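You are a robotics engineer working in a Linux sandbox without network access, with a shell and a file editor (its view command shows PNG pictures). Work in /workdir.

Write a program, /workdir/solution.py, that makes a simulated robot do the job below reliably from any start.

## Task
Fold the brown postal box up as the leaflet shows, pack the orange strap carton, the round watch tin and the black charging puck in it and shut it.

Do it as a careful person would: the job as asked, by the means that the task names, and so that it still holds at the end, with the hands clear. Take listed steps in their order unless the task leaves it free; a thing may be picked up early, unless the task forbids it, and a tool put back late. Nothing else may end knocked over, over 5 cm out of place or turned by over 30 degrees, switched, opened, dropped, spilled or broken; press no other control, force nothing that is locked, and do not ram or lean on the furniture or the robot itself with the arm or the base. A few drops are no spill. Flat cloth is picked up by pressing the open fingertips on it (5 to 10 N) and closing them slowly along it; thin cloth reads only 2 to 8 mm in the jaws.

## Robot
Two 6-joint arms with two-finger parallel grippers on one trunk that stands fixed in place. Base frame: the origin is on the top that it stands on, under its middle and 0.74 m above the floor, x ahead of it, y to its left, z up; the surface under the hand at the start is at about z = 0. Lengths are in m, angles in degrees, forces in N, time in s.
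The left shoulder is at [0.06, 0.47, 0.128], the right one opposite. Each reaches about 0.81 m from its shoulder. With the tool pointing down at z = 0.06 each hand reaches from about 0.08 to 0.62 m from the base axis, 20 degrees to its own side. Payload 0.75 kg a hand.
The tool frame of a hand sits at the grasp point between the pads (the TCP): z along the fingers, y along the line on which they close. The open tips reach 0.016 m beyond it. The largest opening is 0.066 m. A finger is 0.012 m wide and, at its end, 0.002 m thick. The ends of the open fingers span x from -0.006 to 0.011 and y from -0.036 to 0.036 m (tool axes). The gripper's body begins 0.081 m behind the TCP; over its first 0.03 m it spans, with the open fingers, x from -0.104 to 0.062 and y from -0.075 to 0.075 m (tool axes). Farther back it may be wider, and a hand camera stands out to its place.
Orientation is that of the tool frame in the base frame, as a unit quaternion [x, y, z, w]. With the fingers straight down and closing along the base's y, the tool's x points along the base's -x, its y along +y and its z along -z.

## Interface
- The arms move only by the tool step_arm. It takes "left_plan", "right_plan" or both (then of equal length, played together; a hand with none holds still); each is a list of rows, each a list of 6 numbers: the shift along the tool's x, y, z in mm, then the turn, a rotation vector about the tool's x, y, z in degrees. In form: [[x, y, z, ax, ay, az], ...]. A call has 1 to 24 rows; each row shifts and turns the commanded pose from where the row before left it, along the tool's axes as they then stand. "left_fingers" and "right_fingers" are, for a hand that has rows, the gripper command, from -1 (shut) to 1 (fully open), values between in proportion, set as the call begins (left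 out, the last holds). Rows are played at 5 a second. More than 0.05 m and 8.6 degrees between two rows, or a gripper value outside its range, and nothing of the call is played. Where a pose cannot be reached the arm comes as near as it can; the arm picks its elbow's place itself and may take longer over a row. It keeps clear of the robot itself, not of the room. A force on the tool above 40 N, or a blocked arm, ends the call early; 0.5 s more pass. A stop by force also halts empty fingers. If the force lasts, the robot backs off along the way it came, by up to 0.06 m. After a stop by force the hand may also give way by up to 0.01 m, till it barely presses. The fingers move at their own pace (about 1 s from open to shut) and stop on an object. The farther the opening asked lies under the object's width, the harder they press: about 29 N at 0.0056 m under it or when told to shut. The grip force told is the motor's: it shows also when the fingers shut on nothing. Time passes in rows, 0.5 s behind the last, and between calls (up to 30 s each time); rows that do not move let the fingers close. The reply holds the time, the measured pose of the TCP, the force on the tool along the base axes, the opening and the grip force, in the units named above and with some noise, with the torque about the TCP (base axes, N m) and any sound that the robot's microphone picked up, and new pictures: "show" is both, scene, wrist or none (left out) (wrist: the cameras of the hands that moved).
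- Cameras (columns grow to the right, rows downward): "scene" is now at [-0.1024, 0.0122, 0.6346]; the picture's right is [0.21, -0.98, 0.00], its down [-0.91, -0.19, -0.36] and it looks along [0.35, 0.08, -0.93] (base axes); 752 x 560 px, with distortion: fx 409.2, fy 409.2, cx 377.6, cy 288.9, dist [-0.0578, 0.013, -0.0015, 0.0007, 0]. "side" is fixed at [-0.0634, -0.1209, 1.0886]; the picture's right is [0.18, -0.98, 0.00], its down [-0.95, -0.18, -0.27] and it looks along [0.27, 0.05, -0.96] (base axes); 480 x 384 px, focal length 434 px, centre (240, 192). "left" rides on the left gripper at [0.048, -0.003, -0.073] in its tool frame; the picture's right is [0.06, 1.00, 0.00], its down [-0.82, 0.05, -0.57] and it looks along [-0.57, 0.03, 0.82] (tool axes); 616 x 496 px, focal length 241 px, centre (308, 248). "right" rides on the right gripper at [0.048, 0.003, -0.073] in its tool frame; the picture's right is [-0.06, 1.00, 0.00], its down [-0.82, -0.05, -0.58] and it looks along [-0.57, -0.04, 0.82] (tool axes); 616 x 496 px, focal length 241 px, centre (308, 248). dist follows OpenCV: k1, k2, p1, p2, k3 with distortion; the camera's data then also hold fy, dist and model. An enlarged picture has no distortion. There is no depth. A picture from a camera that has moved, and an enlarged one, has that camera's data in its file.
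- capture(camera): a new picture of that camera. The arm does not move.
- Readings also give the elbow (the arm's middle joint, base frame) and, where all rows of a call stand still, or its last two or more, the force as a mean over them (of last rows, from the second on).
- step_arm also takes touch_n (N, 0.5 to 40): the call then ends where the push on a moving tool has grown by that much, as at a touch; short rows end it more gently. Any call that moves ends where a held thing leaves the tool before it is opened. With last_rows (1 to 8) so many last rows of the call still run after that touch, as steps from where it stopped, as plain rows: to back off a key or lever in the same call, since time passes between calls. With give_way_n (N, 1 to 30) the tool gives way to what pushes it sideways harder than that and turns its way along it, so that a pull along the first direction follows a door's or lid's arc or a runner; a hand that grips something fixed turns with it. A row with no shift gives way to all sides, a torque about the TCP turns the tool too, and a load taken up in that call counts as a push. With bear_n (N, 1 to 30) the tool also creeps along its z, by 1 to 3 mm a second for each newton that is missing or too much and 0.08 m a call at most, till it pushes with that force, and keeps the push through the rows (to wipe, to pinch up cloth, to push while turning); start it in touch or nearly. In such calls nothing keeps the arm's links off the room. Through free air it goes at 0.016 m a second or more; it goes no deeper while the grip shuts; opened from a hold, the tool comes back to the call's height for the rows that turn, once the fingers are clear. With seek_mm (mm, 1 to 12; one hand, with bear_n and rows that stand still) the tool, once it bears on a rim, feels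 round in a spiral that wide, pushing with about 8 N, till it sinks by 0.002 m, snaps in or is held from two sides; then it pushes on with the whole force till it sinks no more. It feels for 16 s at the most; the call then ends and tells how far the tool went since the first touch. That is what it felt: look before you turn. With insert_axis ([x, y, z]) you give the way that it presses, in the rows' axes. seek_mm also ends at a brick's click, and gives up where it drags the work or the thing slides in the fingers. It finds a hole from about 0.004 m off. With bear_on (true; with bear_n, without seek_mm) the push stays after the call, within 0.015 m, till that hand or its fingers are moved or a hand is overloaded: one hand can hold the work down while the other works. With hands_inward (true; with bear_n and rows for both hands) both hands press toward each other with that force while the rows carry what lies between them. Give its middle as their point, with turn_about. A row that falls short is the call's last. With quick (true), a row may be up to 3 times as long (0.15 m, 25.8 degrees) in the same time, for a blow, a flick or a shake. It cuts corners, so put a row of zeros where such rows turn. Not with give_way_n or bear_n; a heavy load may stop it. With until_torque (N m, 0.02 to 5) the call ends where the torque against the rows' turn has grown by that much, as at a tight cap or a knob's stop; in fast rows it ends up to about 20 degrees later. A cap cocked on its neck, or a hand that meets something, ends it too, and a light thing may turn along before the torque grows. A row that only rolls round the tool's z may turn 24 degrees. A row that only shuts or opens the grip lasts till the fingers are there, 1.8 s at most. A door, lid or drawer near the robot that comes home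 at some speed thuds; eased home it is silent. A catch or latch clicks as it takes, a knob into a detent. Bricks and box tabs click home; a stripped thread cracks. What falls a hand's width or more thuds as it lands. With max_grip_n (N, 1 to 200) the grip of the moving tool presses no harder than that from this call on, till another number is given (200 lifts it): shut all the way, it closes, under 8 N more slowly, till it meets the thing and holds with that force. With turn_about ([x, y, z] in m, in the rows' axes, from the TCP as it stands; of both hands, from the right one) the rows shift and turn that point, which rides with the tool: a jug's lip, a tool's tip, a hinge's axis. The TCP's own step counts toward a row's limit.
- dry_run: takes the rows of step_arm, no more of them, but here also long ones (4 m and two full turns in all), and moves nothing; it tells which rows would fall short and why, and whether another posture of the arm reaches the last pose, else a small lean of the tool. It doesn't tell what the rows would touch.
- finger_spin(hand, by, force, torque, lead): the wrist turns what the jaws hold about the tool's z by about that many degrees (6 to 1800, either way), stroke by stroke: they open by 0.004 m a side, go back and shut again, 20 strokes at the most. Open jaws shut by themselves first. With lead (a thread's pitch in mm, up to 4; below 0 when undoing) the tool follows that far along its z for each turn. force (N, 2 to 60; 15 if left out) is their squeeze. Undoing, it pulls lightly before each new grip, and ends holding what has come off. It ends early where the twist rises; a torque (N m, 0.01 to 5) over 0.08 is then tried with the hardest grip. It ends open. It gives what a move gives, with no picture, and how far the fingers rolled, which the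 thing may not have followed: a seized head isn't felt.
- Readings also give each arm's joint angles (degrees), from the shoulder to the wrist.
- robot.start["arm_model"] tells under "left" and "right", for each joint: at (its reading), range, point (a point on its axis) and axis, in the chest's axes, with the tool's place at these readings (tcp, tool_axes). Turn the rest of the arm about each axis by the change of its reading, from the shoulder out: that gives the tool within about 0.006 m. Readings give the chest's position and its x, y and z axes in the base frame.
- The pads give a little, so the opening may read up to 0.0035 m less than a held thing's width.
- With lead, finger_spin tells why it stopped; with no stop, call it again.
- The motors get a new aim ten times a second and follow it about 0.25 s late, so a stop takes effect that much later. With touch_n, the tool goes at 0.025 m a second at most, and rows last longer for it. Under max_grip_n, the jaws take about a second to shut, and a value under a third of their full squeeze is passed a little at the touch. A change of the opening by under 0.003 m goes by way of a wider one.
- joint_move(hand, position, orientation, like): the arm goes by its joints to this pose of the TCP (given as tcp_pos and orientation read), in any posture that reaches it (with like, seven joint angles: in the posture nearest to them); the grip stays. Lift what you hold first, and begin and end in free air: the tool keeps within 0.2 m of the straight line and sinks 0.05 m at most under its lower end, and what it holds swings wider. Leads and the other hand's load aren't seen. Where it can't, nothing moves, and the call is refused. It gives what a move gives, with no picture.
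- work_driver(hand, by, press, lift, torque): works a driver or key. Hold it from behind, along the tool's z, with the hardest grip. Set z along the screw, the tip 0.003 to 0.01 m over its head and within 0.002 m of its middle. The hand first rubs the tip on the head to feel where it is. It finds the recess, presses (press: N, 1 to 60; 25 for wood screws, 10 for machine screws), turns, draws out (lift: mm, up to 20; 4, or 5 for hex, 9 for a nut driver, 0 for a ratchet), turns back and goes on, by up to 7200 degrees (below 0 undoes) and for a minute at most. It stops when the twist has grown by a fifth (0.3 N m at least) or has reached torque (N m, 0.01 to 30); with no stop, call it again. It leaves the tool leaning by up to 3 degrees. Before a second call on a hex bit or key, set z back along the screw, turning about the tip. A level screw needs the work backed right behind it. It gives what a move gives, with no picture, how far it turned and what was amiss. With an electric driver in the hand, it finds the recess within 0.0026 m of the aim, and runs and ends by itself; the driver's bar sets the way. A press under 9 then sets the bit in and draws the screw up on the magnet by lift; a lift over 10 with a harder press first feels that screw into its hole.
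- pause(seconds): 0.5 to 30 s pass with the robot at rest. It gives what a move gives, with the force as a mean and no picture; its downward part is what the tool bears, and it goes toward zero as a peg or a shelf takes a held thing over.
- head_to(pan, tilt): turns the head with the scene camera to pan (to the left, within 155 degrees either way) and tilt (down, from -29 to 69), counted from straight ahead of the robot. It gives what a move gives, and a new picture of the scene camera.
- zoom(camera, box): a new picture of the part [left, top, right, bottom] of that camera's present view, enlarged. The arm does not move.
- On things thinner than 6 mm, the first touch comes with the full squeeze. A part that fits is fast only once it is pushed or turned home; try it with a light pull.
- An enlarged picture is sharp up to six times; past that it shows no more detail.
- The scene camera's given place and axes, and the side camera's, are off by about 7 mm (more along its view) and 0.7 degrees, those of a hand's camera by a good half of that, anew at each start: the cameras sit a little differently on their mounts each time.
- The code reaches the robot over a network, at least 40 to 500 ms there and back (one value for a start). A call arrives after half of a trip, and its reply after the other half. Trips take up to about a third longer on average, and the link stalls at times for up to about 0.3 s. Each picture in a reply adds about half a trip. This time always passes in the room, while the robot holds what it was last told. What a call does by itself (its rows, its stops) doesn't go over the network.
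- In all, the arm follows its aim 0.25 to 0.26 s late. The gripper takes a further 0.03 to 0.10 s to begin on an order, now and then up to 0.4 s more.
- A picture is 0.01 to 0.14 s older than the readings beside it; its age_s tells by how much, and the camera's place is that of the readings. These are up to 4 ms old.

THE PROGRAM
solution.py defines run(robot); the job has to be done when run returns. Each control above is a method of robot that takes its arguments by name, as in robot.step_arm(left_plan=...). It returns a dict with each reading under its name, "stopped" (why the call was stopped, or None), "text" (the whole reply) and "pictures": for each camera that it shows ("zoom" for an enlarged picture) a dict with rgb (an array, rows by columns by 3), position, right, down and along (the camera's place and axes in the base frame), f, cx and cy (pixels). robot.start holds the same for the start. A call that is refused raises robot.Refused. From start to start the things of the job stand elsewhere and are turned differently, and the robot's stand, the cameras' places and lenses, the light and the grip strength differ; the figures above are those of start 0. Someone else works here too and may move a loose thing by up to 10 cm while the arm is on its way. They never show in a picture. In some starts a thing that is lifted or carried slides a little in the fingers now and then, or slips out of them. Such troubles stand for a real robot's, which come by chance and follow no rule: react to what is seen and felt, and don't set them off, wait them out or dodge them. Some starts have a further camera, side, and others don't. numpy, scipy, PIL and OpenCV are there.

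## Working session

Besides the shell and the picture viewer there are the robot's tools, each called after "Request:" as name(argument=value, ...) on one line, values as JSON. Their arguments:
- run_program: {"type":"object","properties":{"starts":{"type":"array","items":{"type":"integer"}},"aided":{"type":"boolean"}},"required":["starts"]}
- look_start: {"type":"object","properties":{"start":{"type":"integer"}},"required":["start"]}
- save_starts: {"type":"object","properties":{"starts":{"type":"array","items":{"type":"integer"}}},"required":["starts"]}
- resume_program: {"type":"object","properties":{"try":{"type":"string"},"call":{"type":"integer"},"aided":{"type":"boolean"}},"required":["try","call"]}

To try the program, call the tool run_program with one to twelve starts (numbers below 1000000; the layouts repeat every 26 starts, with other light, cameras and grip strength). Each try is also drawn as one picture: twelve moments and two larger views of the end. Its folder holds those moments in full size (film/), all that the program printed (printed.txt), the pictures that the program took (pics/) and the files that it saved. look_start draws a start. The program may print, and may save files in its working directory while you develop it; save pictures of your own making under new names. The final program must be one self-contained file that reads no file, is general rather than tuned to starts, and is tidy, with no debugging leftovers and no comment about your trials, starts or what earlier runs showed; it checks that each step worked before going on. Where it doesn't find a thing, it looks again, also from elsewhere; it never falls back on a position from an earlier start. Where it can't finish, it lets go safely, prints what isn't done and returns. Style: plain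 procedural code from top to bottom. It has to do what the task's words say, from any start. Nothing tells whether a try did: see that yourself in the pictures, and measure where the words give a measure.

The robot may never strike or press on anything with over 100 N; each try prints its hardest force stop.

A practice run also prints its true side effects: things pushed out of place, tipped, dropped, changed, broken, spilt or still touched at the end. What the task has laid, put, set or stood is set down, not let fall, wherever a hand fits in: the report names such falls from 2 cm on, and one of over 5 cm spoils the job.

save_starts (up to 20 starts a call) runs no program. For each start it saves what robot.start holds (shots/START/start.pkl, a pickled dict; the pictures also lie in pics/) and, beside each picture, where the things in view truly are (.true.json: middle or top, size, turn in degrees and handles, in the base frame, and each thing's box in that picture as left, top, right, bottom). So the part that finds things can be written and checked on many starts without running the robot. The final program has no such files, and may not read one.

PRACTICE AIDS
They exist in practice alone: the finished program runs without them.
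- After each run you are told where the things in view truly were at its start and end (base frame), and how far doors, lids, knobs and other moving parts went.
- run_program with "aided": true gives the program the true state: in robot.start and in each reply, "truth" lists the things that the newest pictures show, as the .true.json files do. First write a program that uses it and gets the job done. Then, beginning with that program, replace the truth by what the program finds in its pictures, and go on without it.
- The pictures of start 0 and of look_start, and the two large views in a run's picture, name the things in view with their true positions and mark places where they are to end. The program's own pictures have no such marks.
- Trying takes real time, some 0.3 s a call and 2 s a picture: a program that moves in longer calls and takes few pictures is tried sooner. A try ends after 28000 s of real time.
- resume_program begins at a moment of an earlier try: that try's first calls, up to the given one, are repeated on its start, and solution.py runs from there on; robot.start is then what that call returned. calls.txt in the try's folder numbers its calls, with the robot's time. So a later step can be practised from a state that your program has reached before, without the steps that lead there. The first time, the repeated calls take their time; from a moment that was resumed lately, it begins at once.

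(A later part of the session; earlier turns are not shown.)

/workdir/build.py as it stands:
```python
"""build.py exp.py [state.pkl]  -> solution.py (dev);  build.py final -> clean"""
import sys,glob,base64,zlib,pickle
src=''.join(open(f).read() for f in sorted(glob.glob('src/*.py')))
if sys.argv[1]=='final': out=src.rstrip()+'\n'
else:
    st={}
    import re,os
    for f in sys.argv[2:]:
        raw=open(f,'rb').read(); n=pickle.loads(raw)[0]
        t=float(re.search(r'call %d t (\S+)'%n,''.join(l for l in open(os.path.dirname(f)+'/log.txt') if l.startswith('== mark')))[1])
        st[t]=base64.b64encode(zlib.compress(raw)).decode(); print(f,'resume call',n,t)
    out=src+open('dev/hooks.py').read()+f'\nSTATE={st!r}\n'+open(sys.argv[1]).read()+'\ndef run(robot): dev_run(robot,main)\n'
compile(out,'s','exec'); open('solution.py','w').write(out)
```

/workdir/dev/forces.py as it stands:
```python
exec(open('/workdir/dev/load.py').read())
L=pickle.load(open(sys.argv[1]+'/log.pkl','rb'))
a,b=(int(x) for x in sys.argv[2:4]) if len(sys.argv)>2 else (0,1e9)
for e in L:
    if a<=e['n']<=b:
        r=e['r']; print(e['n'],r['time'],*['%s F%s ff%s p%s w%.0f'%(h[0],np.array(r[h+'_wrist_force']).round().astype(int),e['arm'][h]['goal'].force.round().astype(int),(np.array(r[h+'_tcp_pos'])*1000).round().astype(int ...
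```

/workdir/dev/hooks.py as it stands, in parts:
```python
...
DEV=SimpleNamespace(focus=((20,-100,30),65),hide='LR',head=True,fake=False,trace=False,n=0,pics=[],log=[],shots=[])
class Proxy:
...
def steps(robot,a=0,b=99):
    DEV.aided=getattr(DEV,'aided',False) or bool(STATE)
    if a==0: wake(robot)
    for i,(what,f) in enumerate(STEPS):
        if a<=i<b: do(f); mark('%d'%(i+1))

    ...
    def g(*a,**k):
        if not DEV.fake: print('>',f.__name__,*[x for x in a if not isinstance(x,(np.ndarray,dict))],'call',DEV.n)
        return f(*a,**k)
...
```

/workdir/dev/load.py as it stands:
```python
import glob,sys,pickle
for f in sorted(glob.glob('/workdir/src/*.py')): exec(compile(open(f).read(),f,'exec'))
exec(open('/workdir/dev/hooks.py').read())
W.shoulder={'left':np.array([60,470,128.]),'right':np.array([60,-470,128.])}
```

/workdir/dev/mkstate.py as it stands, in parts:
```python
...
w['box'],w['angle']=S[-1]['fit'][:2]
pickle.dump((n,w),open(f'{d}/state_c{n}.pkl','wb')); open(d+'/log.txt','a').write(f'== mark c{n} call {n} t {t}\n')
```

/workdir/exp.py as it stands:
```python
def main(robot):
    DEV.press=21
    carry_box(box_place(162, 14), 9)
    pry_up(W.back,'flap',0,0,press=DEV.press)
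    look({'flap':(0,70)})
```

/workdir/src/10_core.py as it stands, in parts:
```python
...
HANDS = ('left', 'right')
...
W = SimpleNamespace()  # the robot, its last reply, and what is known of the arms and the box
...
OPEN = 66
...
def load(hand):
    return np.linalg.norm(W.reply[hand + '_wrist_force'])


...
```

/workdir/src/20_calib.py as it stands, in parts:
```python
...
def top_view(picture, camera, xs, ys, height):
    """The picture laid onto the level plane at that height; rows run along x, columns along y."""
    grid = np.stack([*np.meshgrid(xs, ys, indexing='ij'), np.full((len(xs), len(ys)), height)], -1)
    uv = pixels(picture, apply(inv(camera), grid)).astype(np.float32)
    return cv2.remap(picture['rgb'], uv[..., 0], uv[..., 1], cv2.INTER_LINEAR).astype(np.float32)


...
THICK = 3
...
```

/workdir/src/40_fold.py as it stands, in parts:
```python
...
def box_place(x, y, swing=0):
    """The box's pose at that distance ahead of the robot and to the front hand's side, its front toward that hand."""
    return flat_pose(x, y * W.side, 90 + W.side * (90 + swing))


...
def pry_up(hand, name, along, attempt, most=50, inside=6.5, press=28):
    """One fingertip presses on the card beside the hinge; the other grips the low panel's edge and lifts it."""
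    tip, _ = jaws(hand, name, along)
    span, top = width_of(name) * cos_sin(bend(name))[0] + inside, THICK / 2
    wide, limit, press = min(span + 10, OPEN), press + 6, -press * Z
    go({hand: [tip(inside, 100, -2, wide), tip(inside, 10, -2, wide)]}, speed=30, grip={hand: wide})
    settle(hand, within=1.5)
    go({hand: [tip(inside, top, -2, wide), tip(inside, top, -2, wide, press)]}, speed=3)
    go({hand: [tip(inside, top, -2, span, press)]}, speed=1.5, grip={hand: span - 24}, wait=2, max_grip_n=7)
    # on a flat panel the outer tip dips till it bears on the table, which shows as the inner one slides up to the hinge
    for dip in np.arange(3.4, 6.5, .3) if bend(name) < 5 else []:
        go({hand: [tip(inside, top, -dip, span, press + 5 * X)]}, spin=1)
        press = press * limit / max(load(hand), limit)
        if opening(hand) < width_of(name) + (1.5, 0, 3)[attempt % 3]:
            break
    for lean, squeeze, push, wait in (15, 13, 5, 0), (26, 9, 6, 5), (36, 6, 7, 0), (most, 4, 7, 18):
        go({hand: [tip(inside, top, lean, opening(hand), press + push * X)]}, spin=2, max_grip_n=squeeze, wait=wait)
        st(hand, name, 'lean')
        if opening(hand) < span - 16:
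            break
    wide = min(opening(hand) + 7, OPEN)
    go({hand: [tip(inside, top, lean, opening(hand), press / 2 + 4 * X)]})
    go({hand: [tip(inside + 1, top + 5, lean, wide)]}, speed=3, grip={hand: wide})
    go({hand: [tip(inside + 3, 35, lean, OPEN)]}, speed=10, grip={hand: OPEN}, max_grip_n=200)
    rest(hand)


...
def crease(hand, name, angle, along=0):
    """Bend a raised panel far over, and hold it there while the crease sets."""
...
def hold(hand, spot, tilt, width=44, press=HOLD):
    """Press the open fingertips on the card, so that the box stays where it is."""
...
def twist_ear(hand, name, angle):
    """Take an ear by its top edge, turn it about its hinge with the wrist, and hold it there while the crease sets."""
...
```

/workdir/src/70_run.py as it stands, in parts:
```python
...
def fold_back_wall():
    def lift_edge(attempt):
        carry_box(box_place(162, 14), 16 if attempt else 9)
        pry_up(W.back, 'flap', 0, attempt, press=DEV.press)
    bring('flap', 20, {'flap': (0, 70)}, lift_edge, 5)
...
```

Request:
resume_program(try="061_start36", call=365, aided=true)

```text
start 36: the program ran to its end; ended at 689 s after 45 calls; force stops 0; side effects: none; picture: runs/062_start36/film.png
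truly, at the start (base frame, m): brown postal box middle [0.17, -0.081, 0.002], turned 174.0 degrees; orange strap carton middle [0.146, 0.276, 0.013], turned -53.0 degrees; brown postal box inside top [0.17, -0.082, 0.003], turned 174.0 degrees; round watch tin middle [0.209, 0.318, 0.014], turned -56.0 degrees; black charging puck middle [0.086, 0.235, 0.013], turned -56.0 degrees; brown postal box left lid wing middle [0.251, -0.279, 0.002], turned to 0.0 degrees (shut 90.0, open 0.0); brown postal box lid flap middle [0.143, -0.352, 0.002], turned to 0.0 degrees (shut 90.0, open 0.0); brown postal box left back ear middle [0.27, -0.186, 0.002], turned to 0.0 degrees (shut 90.0, open 0.0); brown postal box lid middle [0.152, -0.266, 0.002], turned to 0.0 degrees (shut 90.0, open 0.0); goods tray middle [0.146, 0.276, 0.006], turned -56.0 degrees; postal box leaflet middle [0.408, -0.066, 0.133], turned -90.0 degrees; brown postal box back wall middle [0.161, -0.176, 0.002], turned to -0.0 degrees (shut 90.0, open 0.0); brown postal box left side middle [0.28, -0.092, 0.002], turned to 0.0 degrees (shut 90.0, open 0.0); brown postal box right lid wing middle [0.052, -0.259, 0.002], turned to 0.0 degrees (shut 90.0, open 0.0)
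truly, at the end (base frame, m): brown postal box middle [0.167, 0.018, 0.002], turned 178.0 degrees; orange strap carton middle [0.146, 0.276, 0.013], turned -53.0 degrees; brown postal box inside top [0.167, 0.016, 0.003], turned 178.0 degrees; round watch tin middle [0.209, 0.318, 0.014], turned -56.0 degrees; black charging puck middle [0.086, 0.235, 0.013], turned -56.0 degrees; goods tray middle [0.146, 0.276, 0.006], turned -56.0 degrees; brown postal box lid flap middle [0.159, -0.252, 0.011], turned to 27.5 degrees (shut 90.0, open 0.0); brown postal box left lid wing middle [0.261, -0.174, 0.002], turned to 0.4 degrees (shut 90.0, open 0.0); brown postal box lid middle [0.161, -0.168, 0.002], turned to -0.0 degrees (shut 90.0, open 0.0); brown postal box wall top middle [0.169, 0.086, 0.05], turned to 87.8 degrees (shut 90.0, open 0.0); brown postal box right lid wing middle [0.061, -0.169, 0.002], turned to 0.3 degrees (shut 90.0, open 0.0); brown postal box left front ear middle [0.226, 0.084, 0.025], turned to 89.6 degrees (shut 90.0, open 0.0); brown postal box front wall middle [0.169, 0.09, 0.026], turned to 89.4 degrees (shut 90.0, open 0.0); brown postal box inner wall middle [0.168, 0.082, 0.026], turned to 91.4 degrees (shut 90.0, open 0.0); brown postal box right front ear middle [0.112, 0.088, 0.025], turned to 89.6 degrees (shut 90.0, open 0.0); brown postal box back wall middle [0.164, -0.078, 0.002], turned to -0.0 degrees (shut 90.0, open 0.0)
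truly, parts that move: brown postal box left lid wing turns from 90 (shut) to 0 (open) degrees: 0 at the start, 0 to 0.5 on the way, 0.4 at the end; brown postal box lid flap turns from 90 (shut) to 0 (open) degrees: 0 at the start, 0 to 53.4 on the way, 27.5 at the end; brown postal box left back ear turns from 90 (shut) to 0 (open) degrees: 0 at the start, -6.3 to 146.9 on the way, 85.5 at the end; brown postal box lid turns from 90 (shut) to 0 (open) degrees: 0 at the start, -0.3 to 0.6 on the way, -0 at the end; brown postal box back wall turns from 90 (shut) to 0 (open) degrees: -0 at the start, -1 to 1.1 on the way, -0 at the end; brown postal box left side turns from 90 (shut) to 0 (open) degrees: 0 at the start, 0 to 138.8 on the way, 90.2 at the end; brown postal box right lid wing turns from 90 (shut) to 0 (open) degrees: 0 at the start, 0 to 0.4 on the way, 0.3 at the end; brown postal box right back ear turns from 90 (shut) to 0 (open) degrees: 0 at the start, -5.6 to 147.2 on the way, 85.6 at the end
LOOK t686 165,18,180 mv -3,-6,-0 sh 0.79 flap=27 | err -0,1,0.2 | true flap=28
```

```bash
cd /workdir; python3 dev/forces.py runs/062_start36 382 402 | sed 's/ l F.*w[0-9]* r / /' ; cat /tmp/trk.txt; cat > dev/fmax.py <<'E'
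exec(open('/workdir/dev/load.py').read())
import re,collections
# largest force reading per step function
M=collections.defaultdict(list)
for d in sys.argv[1:]:
    L=pickle.load(open(d+'/log.pkl','rb')); marks=[(int(l.split()[-1]),' '.join(l.split()[1:4 if 'pry' in l else 2])) for l in open(d+'/log.txt') if l.startswith('> ')]
    m=collections.defaultdict(float)
    for e in L:
        k=([n for c,n in marks if c<e['n']] or ['start'])[-1].replace('right ','').replace('left ','')
        m[k]=max(m[k],*[np.linalg.norm(e['r'][h+'_wrist_force']) for h in HANDS])
    for k,v in m.items(): M[k].append(round(v))
for k,v in M.items(): print(k,sorted(v))
E
python3 dev/fmax.py runs/061_start*
```

```text
383 650.9 F[2 1 3] ff[0 0 0] p[ 166 -275   27] w55 
384 653.5 F[ 1  3 16] ff[  0   0 -21] p[ 167 -276   18] w55 
385 655.4 F[-2 -2 16] ff[  0   0 -21] p[ 167 -272   18] w44 
386 656.6 F[ 0 -4 24] ff[  0   5 -21] p[ 166 -272   18] w44 
387 657.8 F[ 0 -4 22] ff[  0   5 -21] p[ 166 -272   18] w44 
388 658.9 F[ 0 -3 22] ff[  0   5 -21] p[ 166 -272   18] w44 
389 659.9 F[ 0 -2 26] ff[  0   5 -21] p[ 166 -272   18] w44 
390 661.2 F[ 1 -4 26] ff[  0   5 -21] p[ 166 -273   18] w42 
391 662.2 F[ 1 -6 32] ff[  0   5 -21] p[ 166 -273   18] w41 
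392 663.5 F[ 0 -8 28] ff[  0   5 -17] p[ 166 -273   18] w40 
393 666.5 F[ -2 -14  17] ff[  0   5 -16] p[ 168 -266   27] w38 
394 669.6 F[ -2 -14  20] ff[  0   6 -16] p[ 169 -259   32] w37 
395 671.4 F[ -2 -15  19] ff[  0   7 -16] p[ 170 -253   35] w37 
396 677.0 F[ -2 -14  20] ff[  0   7 -16] p[ 170 -244   38] w37 
397 678.0 F[ -1 -14  20] ff[  0   7 -16] p[ 170 -244   38] w37 
398 679.5 F[ -1 -10  13] ff[ 0  4 -8] p[ 171 -244   39] w37 
399 680.7 F[ 2  7 -5] ff[0 0 0] p[ 171 -244   45] w44 
400 682.4 F[-1  0 -5] ff[0 0 0] p[ 170 -251   80] w66 
401 685.4 F[-2  1 -5] ff[0 0 0] p[ 223 -406  246] w66 
runs/061_start48 t1134 share 0.15->0.82 pos 6.6->1.3 ang 18->1  1.0s
runs/061_start43 t1128 share 0.53->0.53 pos 1.4->1.4 ang 0->0  0.3s
runs/061_start43 t1170 share 0.52->0.53 pos 1.2->1.1 ang 0->0  0.3s
start [20, 20, 21, 22, 22, 22, 22, 23, 27, 27, 27, 28]
pry_up ('side', [31, 32, 33, 33, 33, 33, 33, 34, 34, 34, 35, 35]
crease [22, 22, 23, 23, 23, 23, 24, 24, 24, 24, 25, 25]
twist_ear [20, 20, 20, 20, 20, 21, 21, 22, 22, 22, 22, 25]
pry_up inner [31, 31, 31, 32, 32, 32, 32, 33, 33, 34, 34, 34]
raise_front [18, 18, 19, 19, 19, 20, 20, 20, 21, 22, 22, 23]
curl_top [25, 25, 26, 26, 26, 26, 27, 27, 27, 27, 27, 28]
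roll_in [20, 20, 20, 21, 22, 22, 22, 23, 23, 24, 25, 26]
seat_tabs [19, 20, 20, 25, 26, 26, 26, 26, 27, 28, 28, 31]
carry_box [10, 16, 17, 18, 18, 19, 19, 19, 19, 19, 20, 20]
pry_up flap [33, 34, 35, 35, 36, 36, 37, 37, 37, 37, 38, 38]
raise_back [20, 20, 20, 20, 21, 21, 21, 22, 22, 24, 24]
twist_wing [21, 21, 21, 22, 22, 22, 22, 22, 23, 23, 23]
twist_flap [19, 19, 20, 20, 20, 20, 20, 21, 21, 22, 22]
pack [14, 14, 14, 14, 14, 15, 15, 15, 15, 15, 15]
shut_lid [20, 20, 21, 21, 22, 22, 23, 23, 23, 23, 28]
let_go [6, 7, 7, 8, 8, 11, 14, 15]
```

```bash
cd /workdir; python3 - <<'E'
p='src/40_fold.py'; s=open(p).read()
s=s.replace("    wide, limit, press = min(span + 10, OPEN), press + 6, -press * Z\n","    wide, limit, press = min(span + 10, OPEN), press + 7, (4 * (attempt // 2 % 2) - press) * Z\n")
open(p,'w').write(s)
p='src/70_run.py'; s=open(p).read()
s=s.replace("press=DEV.press","press=21")
open(p,'w').write(s)
E
cat dev/dry.py; ls runs/061_start46 runs/061_start46/film | head -40
```

```text
"""python3 dev/dry.py state.pkl : run exp.py's main with a fake robot; report limits and clearances per source line"""
exec(open('/workdir/dev/load.py').read())
import inspect
from scipy.spatial import cKDTree
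DEV.fake=True
n,d=pickle.load(open(sys.argv[1],'rb')); vars(W).update(d)
for h in HANDS: W.arm[h].bias[:]=0
def boxpts(x,y,z,g=8):
    ax=[np.linspace(a,b,max(2,int((b-a)/g)+1)) for a,b in (x,y,z)]; P=np.stack(np.meshgrid(*ax,indexing='ij'),-1); m=np.ones(P.shape[:3],bool); m[1:-1,1:-1,1:-1]=False; return P[m]
FIX=np.vstack([boxpts((-35,35),(-55,55),(-111,-78)),boxpts((-35,35),(-42,42),(-200,-111)),boxpts((35,62),(-18,18),(-95,-65)),boxpts((-104,-61),(-21,21),(-125,-85)),boxpts((-61,-35),(-15,15),(-125,-100))])
def fingers(w):
    return np.vstack([boxpts((-1.6-.17*d,8.7+.17*d),sorted((s*w/2,s*(w/2+min(42,2+.62*d)))),(16-d,16-d+.01),5) for d in np.arange(0,95,5) for s in (-1,1)])
WID={h:66 for h in HANDS}; LOG={}
def cloud(h):
    a=W.arm[h]; T,p,_=chain(h,a.q+a.offset); f=apply(T,fingers(WID[h])); b=apply(T,FIX)
    return f,b,p
def panel_pts():
    out=[]
    for k,(_,_,_,o) in PANELS.items():
        o=np.array(o); g=np.stack(np.meshgrid(np.arange(o[:,0].min(),o[:,0].max()+1,6),np.arange(o[:,1].min(),o[:,1].max()+1,6)),-1).reshape(-1,2)
        g=np.array([p for p in g if cv2.pointPolygonTest(o.astype(np.float32),tuple(map(float,p)),True)>-1]); 
        out.append((k,np.c_[g,np.full(len(g),1.5)]))
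    return out
PP=panel_pts()
_nr=next_row; CNT=[0]
def next_row(h,goal):
    q0=W.arm[h].q.copy(); r=_nr(h,goal); a=W.arm[h]; CNT[0]+=1
    fr=[f for f in inspect.stack(0)[1:12] if f.function not in ('go','<dictcomp>','<listcomp>','settle','<module>')]
    key=(h,' < '.join('%s:%d'%(f.function,f.lineno) for f in fr[:3]))
    f,b,p=cloud(h); o=[x for x in HANDS if x!=h][0]; f2,b2,p2=cloud(o); al=np.vstack([f,b])
    lo=np.array([-175,-104,2,-175,-105,-175]);hi=np.array([175,70,178,175,126,175])
    card=np.vstack([apply(W.box@folded(k,W.angle),g) for k,g in PP])
    v=dict(lim=np.minimum(a.q-lo,hi-a.q).min(),sing=abs(a.q[4]),jump=-abs(a.q-q0).max()/r[1],ik=-np.linalg.norm(forward(h,a.q+a.offset)[:3,3]-goal.T[:3,3]),table=b[:,2].min(),
      hands=cKDTree(np.vstack([f2,b2])).query(al[::2])[0].min(),leaf=((312+al[:,2]*.577-al[:,0])*.866)[abs(al[:,1])<330].min(initial=999),
      post=(np.hypot(al[:,0]+al[:,2]*.16,al[:,1])-35).min(),trunk=np.linalg.norm(al+goal.force*[2.5,2.5,1]-[0,0,57],axis=1).min()-65,tray=(al[:,2]-24)[al[:,1]>150].min(initial=999),card=cKDTree(card).query(b)[0].min(),base=min((np.hypot(*(al[al[:,2]<150][:,:2]-W.shoulder[x][:2]).T)-75).min(initial=999) for x in HANDS))
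    L=LOG.setdefault(key,dict(v))
    for k in v: L[k]=min(L[k],v[k])
    L['q']=a.q.copy()
    return r
class Fake:
    class Refused(Exception): pass
    t=0
    def rep(s):
        r={'stopped':None,'time':round(s.t,1),'text':''}
        for h in HANDS:
            q=W.arm[h].q; T=forward(h,q); sg=-1 if h=='left' else 1
            r.update({h+'_tcp_pos':T[:3,3]/1000,h+'_orientation':Rotation.from_matrix(T[:3,:3]).as_quat(),h+'_joint angles':[sg*q[0],q[1],0,q[2],sg*q[3],q[4],sg*q[5]],h+'_width':WID[h]/1000,h+'_wrist_force':np.zeros(3),h+'_finger_force':0})
        return r
    def step_arm(s,**k): s.t+=.8+.2*len(k.get('left_plan') or k['right_plan']); return s.rep()
    def joint_move(s,**k): s.t+=.8; return s.rep()
    def pause(s,seconds): s.t+=seconds; return s.rep()
_go=go
def go(paths,*a,grip=None,**k):
    for h,w in (grip or {}).items():
        if w>WID[h] or not k.get('max_grip_n',200)<100: WID[h]=w
        else: WID[h]=w+22
    return _go(paths,*a,grip=grip,**k)
W.robot=Fake(); W.reply=W.robot.rep()
exec(compile(open(sys.argv[2] if len(sys.argv)>2 else '/workdir/exp.py').read(),'exp','exec'))
try: main(W.robot)
except Exception: print(traceback.format_exc()[-700:])
TH=dict(lim=6,sing=21,jump=-14,ik=-.5,table=12,hands=18,leaf=10,post=6,card=8,base=25,trunk=8,tray=10)
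for (h,k),L in LOG.items():
    bad={a:round(float(L[a])) for a in TH if L[a]<TH[a]}
    if bad: print(h[0],k,bad,L['q'].round().astype(int).tolist())
print('time',W.robot.t)
runs/061_start46:
calls.txt
film
film.png
log.pkl
log.txt
pics
printed.txt
shots.pkl
solution.py
state_1.pkl
state_10.pkl
state_2.pkl
state_3.pkl
state_4.pkl
state_5.pkl
state_6.pkl
state_7.pkl
state_8.pkl
state_9.pkl

runs/061_start46/film:
00_0s.png
01_44s.png
02_85s.png
03_151s.png
04_248s.png
05_342s.png
06_527s.png
07_689s.png
08_857s.png
09_1028s.png
10_1072s.png
11_1176s.png
```

```bash
cd /workdir; cat > dev/leaf.py <<'E'
exec(open('/workdir/dev/load.py').read())
for d in sys.argv[1:]:
    o=[]; last=None
    for r in pickle.load(open(d+'/shots.pkl','rb')):
        if 'fit' not in r: continue
        xs=np.arange(270,380,.5); e=[]
        for y in (-150,60):
            v=top_view(r['p'],r['cam'],xs,np.array([y-3,y,y+3.]),0).mean(1); g=v.min(1); g=cv2.GaussianBlur(g[:,None],(0,0),1.5)[:,0]
            w=np.flatnonzero((g>.8*g.max())); e.append(xs[w[0]] if g.max()>1.15*np.median(g[:30]) and w[0]>0 else np.nan)
        o.append('%s:%.0f/%.0f'%(r['tag'],*e))
    print(d,' '.join(o))
E
python3 dev/leaf.py runs/061_start46 runs/061_start28 runs/061_start29; grep -E '^(>|==)' runs/061_start46/log.txt | grep mark
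```

```text
runs/061_start46 t53:337/278 t74:286/nan t113:298/nan t142:287/nan t163:338/278 t204:338/278 t234:338/281 t307:337/281 t352:337/287 t387:337/295 t430:338/nan t467:337/nan t527:337/nan t551:337/nan t630:337/nan t652:290/284 t680:293/284 t707:290/283 t747:293/288 t794:338/302 t813:337/278 t872:348/278 t933:348/278 t987:348/278 t991:348/277 t1026:348/278 t1026:348/278 t1066:348/278 t1066:348/278 t1106:303/278 t1106:348/278 t1172:nan/278
runs/061_start28 t56:327/305 t77:327/305 t98:327/305 t140:327/305 t169:327/304 t191:327/305 t235:328/305 t265:336/305 t346:340/328 t392:340/328 t428:340/328 t473:340/328 t512:340/328 t576:340/328 t599:340/nan t676:340/nan t701:340/328 t747:340/328 t794:340/328 t819:340/328 t878:340/328 t943:340/328 t998:340/328 t1003:340/328 t1037:340/328 t1037:340/328 t1083:340/328 t1083:340/328 t1127:340/328 t1127:340/328 t1195:340/328
runs/061_start29 t56:279/nan t98:324/nan t127:nan/nan t148:324/281 t190:332/281 t219:332/285 t293:332/284 t338:332/295 t380:332/334 t423:332/nan t461:332/nan t536:328/nan t562:328/294 t637:324/294 t659:290/287 t687:290/287 t730:292/288 t777:334/334 t802:324/282 t860:298/281 t923:298/280 t977:294/278 t981:294/280 t1018:294/280 t1018:294/280 t1064:292/280 t1064:292/279 t1102:292/279 t1102:292/279 t1171:nan/278
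== mark 1 call 25 t 35.0
== mark 2 call 163 t 237.4
== mark 3 call 197 t 310.4
== mark 4 call 273 t 433.7
== mark 5 call 350 t 553.8
== mark 6 call 388 t 633.3
== mark 7 call 504 t 798.1
== mark 8 call 604 t 991.7
== mark 9 call 718 t 1114.7
== mark 10 call 752 t 1175.8
```

```bash
cd /workdir; sed -n 2,32p runs/061_start28/log.txt | cut -c1-130; echo; sed -n 6,18p runs/061_start29/log.txt | cut -c1-130; cat > exp.py <<'E'
def main(robot):
    W.box=box_place(188,-82,-3); W.angle[('side',-1)]=83
    pry_up(W.back,('side',1),-32,0); W.angle[('side',1)]=26
    crease(W.back,('side',1),138,-32); W.angle[('side',1)]=83
    hold(W.back,(0,130,THICK),25)
    twist_ear(W.front,('front ear',-1),148); W.angle[('front ear',-1)]=86
    twist_ear(W.front,('front ear',1),148)
E
python3 dev/dry.py runs/061_start28/state_1.pkl | grep leaf
```

```text
== mark 1 call 25 t 35.9
LOOK t56 167,-71,182 mv -3,-11,-0 sh 0.72  | err 0,0,0.0 | true  
LOOK t77 143,-79,181 mv -8,-3,1 sh 0.73  | err 0,0,-0.3 | true  
LOOK t98 137,-80,180 mv -2,-2,0 sh 0.71  | err 0,1,0.1 | true  
> pry_up right ('side', -1) 0 0 call 76
LOOK t140 132,-77,177 mv 6,-4,-3 sh 0.69 L=26 | err -0,0,0.1 | true L=27 
> crease right ('side', -1) 138 0 call 102
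LOOK t169 136,-75,178 mv -5,-2,0 sh 0.69 L=81 | err 0,1,0.3 | true L=81 
LOOK t191 185,-83,177 mv 3,1,0 sh 0.79  | err -0,1,-0.2 | true  
> pry_up right ('side', 1) -32 0 call 136
LOOK t235 189,-80,179 mv -4,-3,2 sh 0.76 R=30 | err 0,-0,0.1 | true  
> crease right ('side', 1) 138 -32 call 163
LOOK t265 194,-77,179 mv -5,-3,-1 sh 0.78 R=80 | err 1,-0,-0.6 | true R=80 
== mark 2 call 181 t 268.8
> twist_ear left ('front ear', -1) 148 call 183
> twist_ear left ('front ear', 1) 148 call 196
LOOK t346 194,-77,178 mv -1,-0,-0 sh 0.81 Lf=87 Rf=88 | err 0,0,-0.0 | true  
== mark 3 call 221 t 350.3
> pry_up right inner 0 0 call 221
LOOK t392 194,-81,179 mv 0,5,0 sh 0.79 I=26 | err -0,0,0.3 | true I=20 
> pry_up right inner 0 1 call 247
LOOK t428 194,-85,179 mv -0,3,-0 sh 0.78 I=42 | err -0,-1,0.2 | true I=36 
> raise_front call 267
LOOK t473 194,-85,178 mv -0,1,-0 sh 0.77 F=42 | err -0,-0,0.2 | true I=37 
== mark 4 call 296 t 477.2
> curl_top call 296
LOOK t512 194,-93,179 mv -0,7,0 sh 0.76 F=13 T=58 | err -0,-1,0.3 | true  
> roll_in call 320
   STOP call 340 t 553.5 stopped in row 6 (left hand): the held thing left the tool; the commanded pose is now the  work_against:9
LOOK t576 191,-94,179 mv 2,1,0 sh 0.68 F=92 | err 0,-0,-0.4 | true T=75 
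> seat_tabs call 357

> crease right ('side', -1) 138 0 call 68
LOOK t127 138,-75,178 mv -3,-5,0 sh 0.68 L=81 | err 1,0,0.4 | true L=81 
LOOK t148 186,-82,177 mv 2,0,0 sh 0.70  | err 0,0,-0.1 | true  
> pry_up right ('side', 1) -32 0 call 102
LOOK t190 189,-80,179 mv -3,-2,1 sh 0.75 R=28 | err -0,0,0.3 | true  
> crease right ('side', 1) 138 -32 call 127
LOOK t219 191,-79,177 mv -2,-1,-1 sh 0.78 R=80 | err 0,-0,0.1 | true  
== mark 2 call 145 t 222.9
> twist_ear left ('front ear', -1) 148 call 147
> twist_ear left ('front ear', 1) 148 call 156
LOOK t293 191,-79,178 mv 0,-0,0 sh 0.76 Lf=86 Rf=86 | err 0,1,0.2 | true  
== mark 3 call 179 t 296.8
> pry_up right inner 0 0 call 179
l twist_ear:198 < g:147 < main:6 {'leaf': 5} [-57, 31, 83, -20, 56, 42]
l twist_ear:200 < g:147 < main:6 {'leaf': 5} [-70, 63, 23, 2, 103, -124]
```

```bash
cd /workdir; cp -r src bak/src_traced; sed -i -E '/^\s*(trace|st|note|peek)\(/d' src/*.py; grep -nE 'trace|\bst\(|note\(|peek|DEV' src/*.py; cat src/20_calib.py
```

```text
# ---------------------------------------------------------------- cameras

def camera_pose(picture):
    u, _, v = np.linalg.svd(np.stack([picture['right'], picture['down'], picture['along']], 1))
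    return pose(np.array(picture['position']) * 1000, u @ v)


def pixels(picture, points):
    """Pixels of points that are given in the camera's frame."""
    depth = np.maximum(points[..., 2], 1)
    x, y = points[..., 0] / depth, points[..., 1] / depth
    if picture.get('dist') is not None:
        k1, k2, p1, p2, k3 = picture['dist']
        r = np.minimum(x * x + y * y, 3)
        gain = 1 + r * (k1 + r * (k2 + r * k3))
        x, y = x * gain + 2 * p1 * x * y + p2 * (r + 2 * x * x), y * gain + p1 * (r + 2 * y * y) + 2 * p2 * x * y
    return np.stack([picture['cx'] + picture['f'] * x, picture['cy'] + picture['f'] * y], -1)


def sample(image, uv):
    return map_coordinates(image, [uv[..., 1], uv[..., 0]], order=1, mode='nearest')


def in_view(picture, points, margin=5):
    uv, (height, width) = pixels(picture, points), picture['rgb'].shape[:2]
    return (points[..., 2] > 25) & (uv.min(-1) > margin) & (uv[..., 0] < width - margin) & (uv[..., 1] < height - margin)


def edge_normals(picture, T, points, along, outward):
    """Pixels of points on edges, and there the edges' outward normals in the picture."""
    uv = pixels(picture, apply(T, points))
    tangent = pixels(picture, apply(T, points + along * .5)) - uv
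    normal = tangent[:, ::-1] * [1, -1] / (np.linalg.norm(tangent, axis=1)[:, None] + 1e-9)
    return uv, normal * np.sign((normal * (pixels(picture, apply(T, points + outward * .5)) - uv)).sum(1))[:, None]


def strongest(steps, slope, allowed, least):
    """For each row of slopes the place of its best peak, and whether there is one."""
    score = slope * allowed * np.exp(-.5 * (steps / steps[-1] / 1.2) ** 2)
    i, k = np.arange(len(score)), np.clip(score.argmax(1), 1, len(steps) - 2)
    before, peak, after = slope[i, k - 1], slope[i, k], slope[i, k + 1]
    place = steps[k] + .25 * (before - after) / np.minimum(before - 2 * peak + after, -1e-6)
    return place, (score[i, k] > least) & (peak >= before) & (peak >= after)


def top_view(picture, camera, xs, ys, height):
    """The picture laid onto the level plane at that height; rows run along x, columns along y."""
    grid = np.stack([*np.meshgrid(xs, ys, indexing='ij'), np.full((len(xs), len(ys)), height)], -1)
    uv = pixels(picture, apply(inv(camera), grid)).astype(np.float32)
    return cv2.remap(picture['rgb'], uv[..., 0], uv[..., 1], cv2.INTER_LINEAR).astype(np.float32)


# ---------------------------------------------------------------- the flat blank, and calibration on it

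HALF_OUTLINE = [
    [(0, -172.3), (30.2, -172.3), (31.7, -175.3), (64, -175.3), (65.5, -172.3), (80.6, -172.3), (84, -126.5), (84, -119.7)],
    [(89.7, -127.9), (122.6, -127.9), (132.6, -108.2), (132.6, -68.3)], [(134.3, -68.3), (134.3, 68.3)],
    [(132.5, 68.3), (132.5, 104.4), (122.5, 124), (89.7, 124)],
    [(88, 128.3), (93, 131.5), (100, 138), (108, 147.5), (115, 158), (121.6, 170.2), (121.6, 230.1), (82, 244.6),
     (82, 252.6), (77, 252.6), (65.1, 291.6), (0, 291.6)]]
SLOT = [(29.3, -67.1), (29.3, -62.4), (66, -62.4), (66, -67.1), (29.3, -67.1)]
FINGER_EDGES = [(8.7, 16), (-1.6, 16), (-6.7, -14)]  # x, z round the end of a finger's inner face
THICK = 3


def points_along(line, gap):
    """Points on a polyline, away from its corners, and its direction at each."""
    points, along = [], []
    for a, b in zip(np.array(line, float), np.array(line[1:], float)):
        length = np.linalg.norm(b - a)
        count = int(max(1, (length - 3) // gap)) if length >= 7 else 0
        points += [a + (b - a) / length * (1.5 + (k + .5) / count * (length - 3)) for k in range(count)]
        along += [(b - a) / length] * count
    return np.array(points), np.array(along)


def fit_blank(picture, T, reaches):
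    """The flat blank's pose in the camera's frame, from the guess T; and the edge points that agree with it."""
    points, along = map(np.vstack, zip(*[points_along(line, 4) for line in HALF_OUTLINE + [SLOT]]))
    points = np.c_[np.vstack([points, points * [-1, 1]]), np.full(2 * len(points), THICK)]
    along = np.c_[np.vstack([along, along * [1, -1]]), np.zeros(len(points))]
    rgb = picture['rgb'].astype(float)
    warmth, light = gaussian_filter(rgb[..., 0] - rgb[..., 2], .6), rgb.mean(2)
    for reach in reaches:
        uv, normal = edge_normals(picture, T, points, along, np.cross(along, Z))
        seen = in_view(picture, apply(T, points))
        if seen.sum() < 30:
            return T, 0, 0
        steps = np.arange(-reach - 5, reach + 5.1, .5)
        lines = uv[:, None] + normal[:, None] * steps[:, None]
        warm, bright = sample(warmth, lines), sample(light, lines)
        card = max(np.percentile(warm[seen], 80), 1)
        on_card = warm[:, 4:-16] > .6 * card
        no_finger = bright[:, 20:] > .4 * np.percentile(bright[seen], 70)
        place, found = strongest(steps[10:-10], warm[:, 8:-12] - warm[:, 12:-8], on_card & no_finger, .2 * card)
        found &= seen
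        hits = (uv + normal * place[:, None])[found]

        def misfit(x):
            across = ((pixels(picture, apply(twist(x) @ T, points[found])) - hits) * normal[found]).sum(1)
            return np.r_[across, x[:3] * .004 * reach, x[3:] * .01 * reach]
        fit = least_squares(misfit, np.zeros(6), loss='cauchy', f_scale=max(.4, reach / 6))
        T = twist(fit.x) @ T
    return T, int((abs(fit.fun[:-6]) < .7).sum()), int(found.sum())


def find_blank(picture):
    """The flat blank's pose in the base frame as the head camera shows it, or None."""
    cell, camera = 4, camera_pose(picture)
    xs, ys = np.arange(-250, 700, cell), np.arange(-560, 560, cell)
    view = top_view(picture, camera, xs, ys, THICK)
    warmth = np.clip((view[..., 0] - view[..., 2]) / (view.sum(2) + 40), 0, .2)
    half = np.vstack(HALF_OUTLINE)
    outline = np.c_[np.vstack([half, half[::-1] * [-1, 1]]), np.zeros(2 * len(half))]
    best = (-np.inf, None)
    for yaw in range(0, 360, 3):
        shape = np.zeros((161, 161), np.uint8)
        cv2.fillPoly(shape, [np.round((outline @ Rz(yaw).T)[:, 1::-1] / cell + 80).astype(np.int32)], 1)
        rim = cv2.dilate(shape, np.ones((9, 9))) - shape
        score = cv2.matchTemplate(warmth, (shape / shape.sum() - rim / rim.sum()).astype(np.float32), cv2.TM_CCORR)
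        i, j = np.unravel_index(score.argmax(), score.shape)
        best = max(best, (score[i, j], flat_pose(xs[i + 80], ys[j + 80], yaw)), key=lambda b: b[0])
    seen, agree, _ = fit_blank(picture, inv(camera) @ best[1], (10, 6, 3, 3))
    return on_table(camera, seen) if agree >= 150 else None


def on_table(camera, seen):
    """A pose seen by the camera, moved along the line of sight onto the table."""
    middle = camera @ seen
    ray = apply(middle, [0, 0, THICK]) - camera[:3, 3]
    x, y, _ = camera[:3, 3] + ray * (THICK - camera[2, 3]) / ray[2]
    return flat_pose(x, y, yaw_of(middle))


def fit_mount(pictures, mount):
    """Where a hand's camera sits on its tool, from the open fingers' edges in its pictures."""
    line, along = points_along(FINGER_EDGES, 1.5)
    points = np.array([[x, s * OPEN / 2, z] for s in (-1, 1) for x, z in line])
    along = np.array([[x, 0, z] for s in (-1, 1) for x, z in along])
    inward = np.array([[0, -s, 0] for s in (-1, 1) for _ in line])
    picture, light = pictures[0], gaussian_filter(np.mean([p['rgb'].mean(2) for p in pictures], 0), .6)
    shift = np.zeros(6)
    for reach in (30, 15, 8, 4, 3):
        uv, normal = edge_normals(picture, inv(mount @ twist(shift)), points, along, inward)
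        steps = np.arange(-reach - 5, reach + 5.1, .5)
        bright = sample(light, uv[:, None] + normal[:, None] * steps[:, None])
        dark = bright[:, 4:-16] < .5 * np.percentile(bright, 90)
        place, found = strongest(steps[10:-10], bright[:, 12:-8] - bright[:, 8:-12], dark, 12)
        hits = (uv + normal * place[:, None])[found]

        def misfit(x):
            across = ((pixels(picture, apply(inv(mount @ twist(x)), points[found])) - hits) * normal[found]).sum(1)
            return np.r_[across, x[:3] * .02, x[3:] * 1.5]
        shift = least_squares(misfit, shift, loss='soft_l1', f_scale=.4).x
    return mount @ twist(shift)


def fit_arms(views, box):
    """The joints' offsets, the cameras' turn about the fingertips and the blank's pose that explain the views."""
    def mount(hand, x):
        return pose(TIP) @ twist(np.r_[x[6:9], x[9:12]]) @ pose(-TIP) @ W.arm[hand].mount

    def misfit(x):
        errors, own = [], {hand: x[3 + 12 * i:15 + 12 * i] for i, hand in enumerate(HANDS)}
        for hand, q, seen in views:
            by_joints = forward(hand, q + own[hand][:6])
            by_camera = box @ flat_pose(*x[:3]) @ inv(seen) @ inv(mount(hand, own[hand]))
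            errors.append(np.r_[apply(by_joints, TIP) - apply(by_camera, TIP),
                                4 * rotvec(by_joints[:3, :3] @ by_camera[:3, :3].T)])
        prior = [1, 1, 1, .3, .3, .3, 3, 3, 3, 2, 2, 2]
        return np.r_[np.ravel(errors), x[:3] * [.1, .1, 1], x[3:] * np.tile(prior, 2)]
    fit = least_squares(misfit, np.zeros(27), loss='soft_l1', f_scale=1)
    errors = np.linalg.norm(fit.fun[:-27].reshape(-1, 6), axis=1)
    worst = views[errors.argmax()]
    if errors.max() > 4 and sum(view[0] == worst[0] for view in views) > 4:
        return fit_arms([view for view in views if view is not worst], box)
    for i, hand in enumerate(HANDS):
        own = fit.x[3 + 12 * i:15 + 12 * i]
        W.arm[hand].offset, W.arm[hand].mount = own[:6], mount(hand, own)
        W.arm[hand].goal.T = forward(hand, W.arm[hand].q + own[:6])
    return box @ flat_pose(*fit.x[:3]), np.sqrt(np.mean(fit.fun[:-27] ** 2))


def look_for_blank():
    """Find the flat blank with the head camera, turning the head if need be; leaves the head looking ahead."""
    for pan in (0, 0, 25, -25):
        W.reply = W.robot.head_to(pan=pan, tilt=68)
        box = find_blank(W.reply['pictures']['scene'])
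        if box is not None:
            if pan:
                W.reply = W.robot.head_to(pan=0, tilt=68)
            return box
    raise Failed('the flat box was not found')


def calibrate():
    """Both hands look at the flat blank from several poses; that fixes the arms' and the cameras' errors."""
    looks = [(190, 120, 150, 60, 10, 0), (150, 110, 100, 100, 25, 45), (200, 100, 80, 75, 40, 0),
             (210, 120, 100, 60, 25, -45), (170, 130, 120, 110, 5, -30), (180, 90, 70, 85, 20, 10)]
    for _ in range(3):
        W.box = look_for_blank()
        middle = apply(W.box, [0, 40, 0])[1]
        views, pictures = [], {hand: [] for hand in HANDS}
        for x, y, z, azimuth, tilt, roll in looks:
            go({hand: [at([x, middle + s * y, z], aim(-s * azimuth, tilt, s * roll), frame=np.eye(4))]
                for hand, s in zip(HANDS, (1, -1))}, speed=30, spin=7, grip={hand: OPEN for hand in HANDS}, wait=1)
            for hand in HANDS:
                picture = W.robot.capture(camera=hand)['pictures'][hand]
                pictures[hand].append(picture)
                W.arm[hand].mount = inv(read_pose(W.reply, hand)) @ camera_pose(picture)
                guess = inv(true_pose(hand) @ W.arm[hand].mount) @ W.box
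                seen, agree, found = fit_blank(picture, guess, (40, 30, 20, 12, 6, 3, 3))
                if agree > max(70, .8 * found):
                    views.append((hand, read_joints(W.reply, hand), seen))
        go({hand: [shifted(hand, [0, 0, 50]), home(hand)] for hand in HANDS}, speed=35, spin=7)
        for hand in HANDS:
            W.arm[hand].mount = fit_mount(pictures[hand], W.arm[hand].mount)
        picture = W.robot.capture(camera='scene')['pictures']['scene']
        seen, agree, _ = fit_blank(picture, inv(camera_pose(picture)) @ W.box, (6, 3, 3))
        moved = np.linalg.norm(on_table(camera_pose(picture), seen) - W.box)
        if min(sum(view[0] == hand for view in views) for hand in HANDS) < 4 or agree < 150 or moved > 5:
            continue
        W.box, error = fit_arms(views, W.box)
        if error < 1.2:
            W.scene, W.head = picture, W.box @ inv(seen)
            return
    raise Failed('the arms could not be calibrated on the flat box')
```

```bash
cd /workdir; cat >> dev/hooks.py <<'E'
_locate=locate; _match=match_good
def match_good(*a):
    r=_match(*a); DEV.match=r; return r
def locate(name,*a):
    r=_locate(name,*a)
    if len(a)>2 or r is None: print('  locate',name,'%.2f %.0f %.0f %.0f'%DEV.match)
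    return r
E
cat > exp.py <<'E'
def main(robot):
    steps(robot)
E
python3 build.py exp.py && python3 -c "import ast;ast.parse(open('solution.py').read())" && python3 -m pyflakes solution.py 2>/dev/null | head
```

```text
(no output)
```

Request:
run_program(starts=[52,53,56,57,58,59,60,61,62,63,65,66])

```text
start 52: the program ran to its end; ended at 1154 s after 532 calls; force stops 1, the hardest at 40 N; side effects: none; picture: runs/063_start52/film.png
truly, at the start (base frame, m): brown postal box middle [0.195, -0.045, 0.002], turned 164.0 degrees; orange strap carton middle [0.11, 0.253, 0.013], turned 111.0 degrees; brown postal box inside top [0.195, -0.047, 0.003], turned 164.0 degrees; round watch tin middle [0.038, 0.229, 0.014], turned 108.0 degrees; black charging puck middle [0.179, 0.275, 0.013], turned 108.0 degrees; brown postal box left lid wing middle [0.239, -0.254, 0.002], turned to 0.0 degrees (shut 90.0, open 0.0); goods tray middle [0.11, 0.253, 0.006], turned 108.0 degrees; brown postal box lid flap middle [0.12, -0.307, 0.002], turned to 0.0 degrees (shut 90.0, open 0.0); brown postal box left back ear middle [0.275, -0.167, 0.002], turned to 0.0 degrees (shut 90.0, open 0.0); brown postal box lid middle [0.144, -0.224, 0.002], turned to 0.0 degrees (shut 90.0, open 0.0); brown postal box inner wall middle [0.236, 0.099, 0.002], turned to 0.0 degrees (shut 90.0, open 0.0); brown postal box wall top middle [0.229, 0.073, 0.002], turned to -0.0 degrees (shut 90.0, open 0.0); brown postal box back wall middle [0.169, -0.137, 0.002], turned to -0.0 degrees (shut 90.0, open 0.0)
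truly, at the end (base frame, m): brown postal box middle [0.16, 0.016, 0.002], turned 180.0 degrees; orange strap carton middle [0.154, 0.015, 0.012], turned 90.0 degrees; brown postal box inside top [0.16, 0.014, 0.003], turned 180.0 degrees; round watch tin middle [0.203, 0.003, 0.013], turned 163.0 degrees; black charging puck middle [0.112, 0.002, 0.012], turned 163.0 degrees; goods tray middle [0.11, 0.253, 0.006], turned 108.0 degrees; brown postal box wall top middle [0.16, 0.084, 0.05], turned to 88.4 degrees (shut 90.0, open 0.0); brown postal box left front ear middle [0.218, 0.084, 0.026], turned to 89.6 degrees (shut 90.0, open 0.0); brown postal box front wall middle [0.16, 0.087, 0.026], turned to 89.4 degrees (shut 90.0, open 0.0); brown postal box inner wall middle [0.16, 0.08, 0.026], turned to 90.7 degrees (shut 90.0, open 0.0); brown postal box lid flap middle [0.16, 0.076, 0.027], turned to 85.8 degrees (shut 90.0, open 0.0); brown postal box right front ear middle [0.103, 0.084, 0.026], turned to 89.6 degrees (shut 90.0, open 0.0); brown postal box left back ear middle [0.219, -0.053, 0.026], turned to 89.4 degrees (shut 90.0, open 0.0); brown postal box back wall middle [0.159, -0.057, 0.026], turned to 87.4 degrees (shut 90.0, open 0.0); brown postal box right back ear middle [0.1, -0.053, 0.026], turned to 89.4 degrees (shut 90.0, open 0.0); brown postal box left side middle [0.247, 0.015, 0.026], turned to 89.4 degrees (shut 90.0, open 0.0)
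truly, parts that move: brown postal box left lid wing turns from 90 (shut) to 0 (open) degrees: 0 at the start, 0 to 150.2 on the way, 88.9 at the end; brown postal box lid flap turns from 90 (shut) to 0 (open) degrees: 0 at the start, -45.3 to 118.9 on the way, 85.8 at the end; brown postal box left back ear turns from 90 (shut) to 0 (open) degrees: 0 at the start, -6.7 to 147 on the way, 89.4 at the end; brown postal box lid turns from 90 (shut) to 0 (open) degrees: 0 at the start, -8.8 to 93.9 on the way, 93.9 at the end; brown postal box inner wall turns from 90 (shut) to 0 (open) degrees: 0 at the start, -0.7 to 108.1 on the way, 90.7 at the end; brown postal box wall top turns from 90 (shut) to 0 (open) degrees: -0 at the start, -0.3 to 93 on the way, 88.4 at the end; brown postal box back wall turns from 90 (shut) to 0 (open) degrees: -0 at the start, -1.2 to 90.6 on the way, 87.4 at the end; brown postal box right lid wing turns from 90 (shut) to 0 (open) degrees: 0 at the start, 0 to 151.3 on the way, 89.5 at the end
== mark 10 call 532 t 1153.8

start 53: the program ran to its end; ended at 1096 s after 529 calls; force stops 0; side effects: none; picture: runs/063_start53/film.png
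truly, at the start (base frame, m): brown postal box middle [0.219, -0.103, 0.002], turned -178.0 degrees; orange strap carton middle [0.136, 0.248, 0.013], turned -176.0 degrees; brown postal box inside top [0.219, -0.105, 0.003], turned -178.0 degrees; round watch tin middle [0.137, 0.172, 0.014], turned -179.0 degrees; black charging puck middle [0.134, 0.32, 0.013], turned -179.0 degrees; brown postal box left front ear middle [0.326, -0.002, 0.002], turned to -0.0 degrees (shut 90.0, open 0.0); postal box leaflet middle [0.465, 0.042, 0.133], turned -90.0 degrees; brown postal box front wall middle [0.215, -0.008, 0.002], turned to -0.0 degrees (shut 90.0, open 0.0); brown postal box wall top middle [0.214, 0.02, 0.002], turned to -0.0 degrees (shut 90.0, open 0.0); brown postal box inner wall middle [0.213, 0.047, 0.002], turned to 0.0 degrees (shut 90.0, open 0.0); brown postal box left side middle [0.33, -0.099, 0.002], turned to 0.0 degrees (shut 90.0, open 0.0); brown postal box right front ear middle [0.105, -0.01, 0.002], turned to -0.0 degrees (shut 90.0, open 0.0); brown postal box left back ear middle [0.333, -0.194, 0.002], turned to 0.0 degrees (shut 90.0, open 0.0); brown postal box back wall middle [0.223, -0.199, 0.002], turned to -0.0 degrees (shut 90.0, open 0.0); brown postal box right side middle [0.108, -0.108, 0.002], turned to 0.0 degrees (shut 90.0, open 0.0); brown postal box right back ear middle [0.112, -0.203, 0.002], turned to 0.0 degrees (shut 90.0, open 0.0)
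truly, at the end (base frame, m): brown postal box middle [0.158, 0.018, 0.002], turned 180.0 degrees; orange strap carton middle [0.153, 0.018, 0.012], turned 91.0 degrees; brown postal box inside top [0.158, 0.017, 0.003], turned 180.0 degrees; round watch tin middle [0.198, 0.007, 0.013], turned -124.0 degrees; black charging puck middle [0.109, 0.004, 0.012], turned -124.0 degrees; goods tray middle [0.136, 0.248, 0.006], turned -179.0 degrees; brown postal box wall top middle [0.158, 0.087, 0.049], turned to 92.0 degrees (shut 90.0, open 0.0); brown postal box left front ear middle [0.216, 0.086, 0.026], turned to 89.6 degrees (shut 90.0, open 0.0); brown postal box front wall middle [0.158, 0.09, 0.026], turned to 89.4 degrees (shut 90.0, open 0.0); brown postal box inner wall middle [0.158, 0.083, 0.026], turned to 87.2 degrees (shut 90.0, open 0.0); brown postal box lid flap middle [0.158, 0.078, 0.024], turned to 84.5 degrees (shut 90.0, open 0.0); brown postal box right front ear middle [0.101, 0.087, 0.025], turned to 89.6 degrees (shut 90.0, open 0.0); brown postal box left back ear middle [0.218, -0.05, 0.026], turned to 89.4 degrees (shut 90.0, open 0.0); brown postal box back wall middle [0.158, -0.054, 0.026], turned to 87.5 degrees (shut 90.0, open 0.0); brown postal box right back ear middle [0.099, -0.05, 0.025], turned to 89.4 degrees (shut 90.0, open 0.0); brown postal box left side middle [0.245, 0.018, 0.026], turned to 89.7 degrees (shut 90.0, open 0.0)
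truly, parts that move: brown postal box left front ear turns from 90 (shut) to 0 (open) degrees: -0 at the start, -6.7 to 147.7 on the way, 89.6 at the end; brown postal box front wall turns from 90 (shut) to 0 (open) degrees: -0 at the start, -0.3 to 91 on the way, 89.4 at the end; brown postal box wall top turns from 90 (shut) to 0 (open) degrees: -0 at the start, -0.9 to 98 on the way, 92 at the end; brown postal box inner wall turns from 90 (shut) to 0 (open) degrees: 0 at the start, -0.3 to 107.9 on the way, 87.2 at the end; brown postal box left side turns from 90 (shut) to 0 (open) degrees: 0 at the start, 0 to 139.5 on the way, 89.7 at the end; brown postal box right front ear turns from 90 (shut) to 0 (open) degrees: -0 at the start, -5.4 to 148.3 on the way, 89.6 at the end; brown postal box left back ear turns from 90 (shut) to 0 (open) degrees: 0 at the start, -7 to 145.4 on the way, 89.4 at the end; brown postal box back wall turns from 90 (shut) to 0 (open) degrees: -0 at the start, -1 to 90.6 on the way, 87.5 at the end
== mark 10 call 529 t 1095.6

start 56: the program ran to its end; ended at 1114 s after 509 calls; force stops 0; side effects: none; picture: runs/063_start56/film.png
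truly, at the start (base frame, m): brown postal box middle [0.179, -0.023, 0.002], turned 172.0 degrees; orange strap carton middle [0.317, 0.341, 0.013], turned -1.0 degrees; brown postal box inside top [0.179, -0.024, 0.003], turned 172.0 degrees; round watch tin middle [0.323, 0.417, 0.014], turned -4.0 degrees; black charging puck middle [0.313, 0.269, 0.013], turned -4.0 degrees; goods tray middle [0.317, 0.341, 0.006], turned -4.0 degrees; brown postal box left lid wing middle [0.253, -0.224, 0.002], turned to 0.0 degrees (shut 90.0, open 0.0); brown postal box lid flap middle [0.143, -0.293, 0.002], turned to 0.0 degrees (shut 90.0, open 0.0); brown postal box inner wall middle [0.199, 0.126, 0.002], turned to 0.0 degrees (shut 90.0, open 0.0); postal box leaflet middle [0.437, -0.087, 0.133], turned -93.0 degrees; brown postal box lid middle [0.154, -0.207, 0.002], turned to 0.0 degrees (shut 90.0, open 0.0); brown postal box left back ear middle [0.276, -0.132, 0.002], turned to 0.0 degrees (shut 90.0, open 0.0); brown postal box wall top middle [0.195, 0.099, 0.002], turned to -0.0 degrees (shut 90.0, open 0.0); brown postal box left front ear middle [0.301, 0.059, 0.002], turned to -0.0 degrees (shut 90.0, open 0.0); brown postal box front wall middle [0.191, 0.072, 0.002], turned to -0.0 degrees (shut 90.0, open 0.0)
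truly, at the end (base frame, m): brown postal box middle [0.154, 0.015, 0.002], turned -180.0 degrees; orange strap carton middle [0.149, 0.014, 0.012], turned -90.0 degrees; brown postal box inside top [0.154, 0.013, 0.003], turned -180.0 degrees; round watch tin middle [0.194, 0.001, 0.013], turned 52.0 degrees; black charging puck middle [0.108, 0.001, 0.012], turned 51.0 degrees; goods tray middle [0.317, 0.341, 0.006], turned -4.0 degrees; brown postal box wall top middle [0.154, 0.084, 0.049], turned to 92.1 degrees (shut 90.0, open 0.0); brown postal box left front ear middle [0.212, 0.083, 0.026], turned to 89.6 degrees (shut 90.0, open 0.0); brown postal box front wall middle [0.154, 0.087, 0.026], turned to 89.4 degrees (shut 90.0, open 0.0); brown postal box lid flap middle [0.154, 0.075, 0.033], turned to 88.1 degrees (shut 90.0, open 0.0); brown postal box inner wall middle [0.154, 0.08, 0.026], turned to 87.0 degrees (shut 90.0, open 0.0); brown postal box right front ear middle [0.097, 0.083, 0.025], turned to 89.6 degrees (shut 90.0, open 0.0); postal box leaflet middle [0.437, -0.087, 0.133], turned -93.0 degrees; brown postal box left back ear middle [0.214, -0.053, 0.026], turned to 89.4 degrees (shut 90.0, open 0.0); brown postal box back wall middle [0.154, -0.058, 0.026], turned to 87.2 degrees (shut 90.0, open 0.0); brown postal box right back ear middle [0.095, -0.054, 0.025], turned to 89.4 degrees (shut 90.0, open 0.0)
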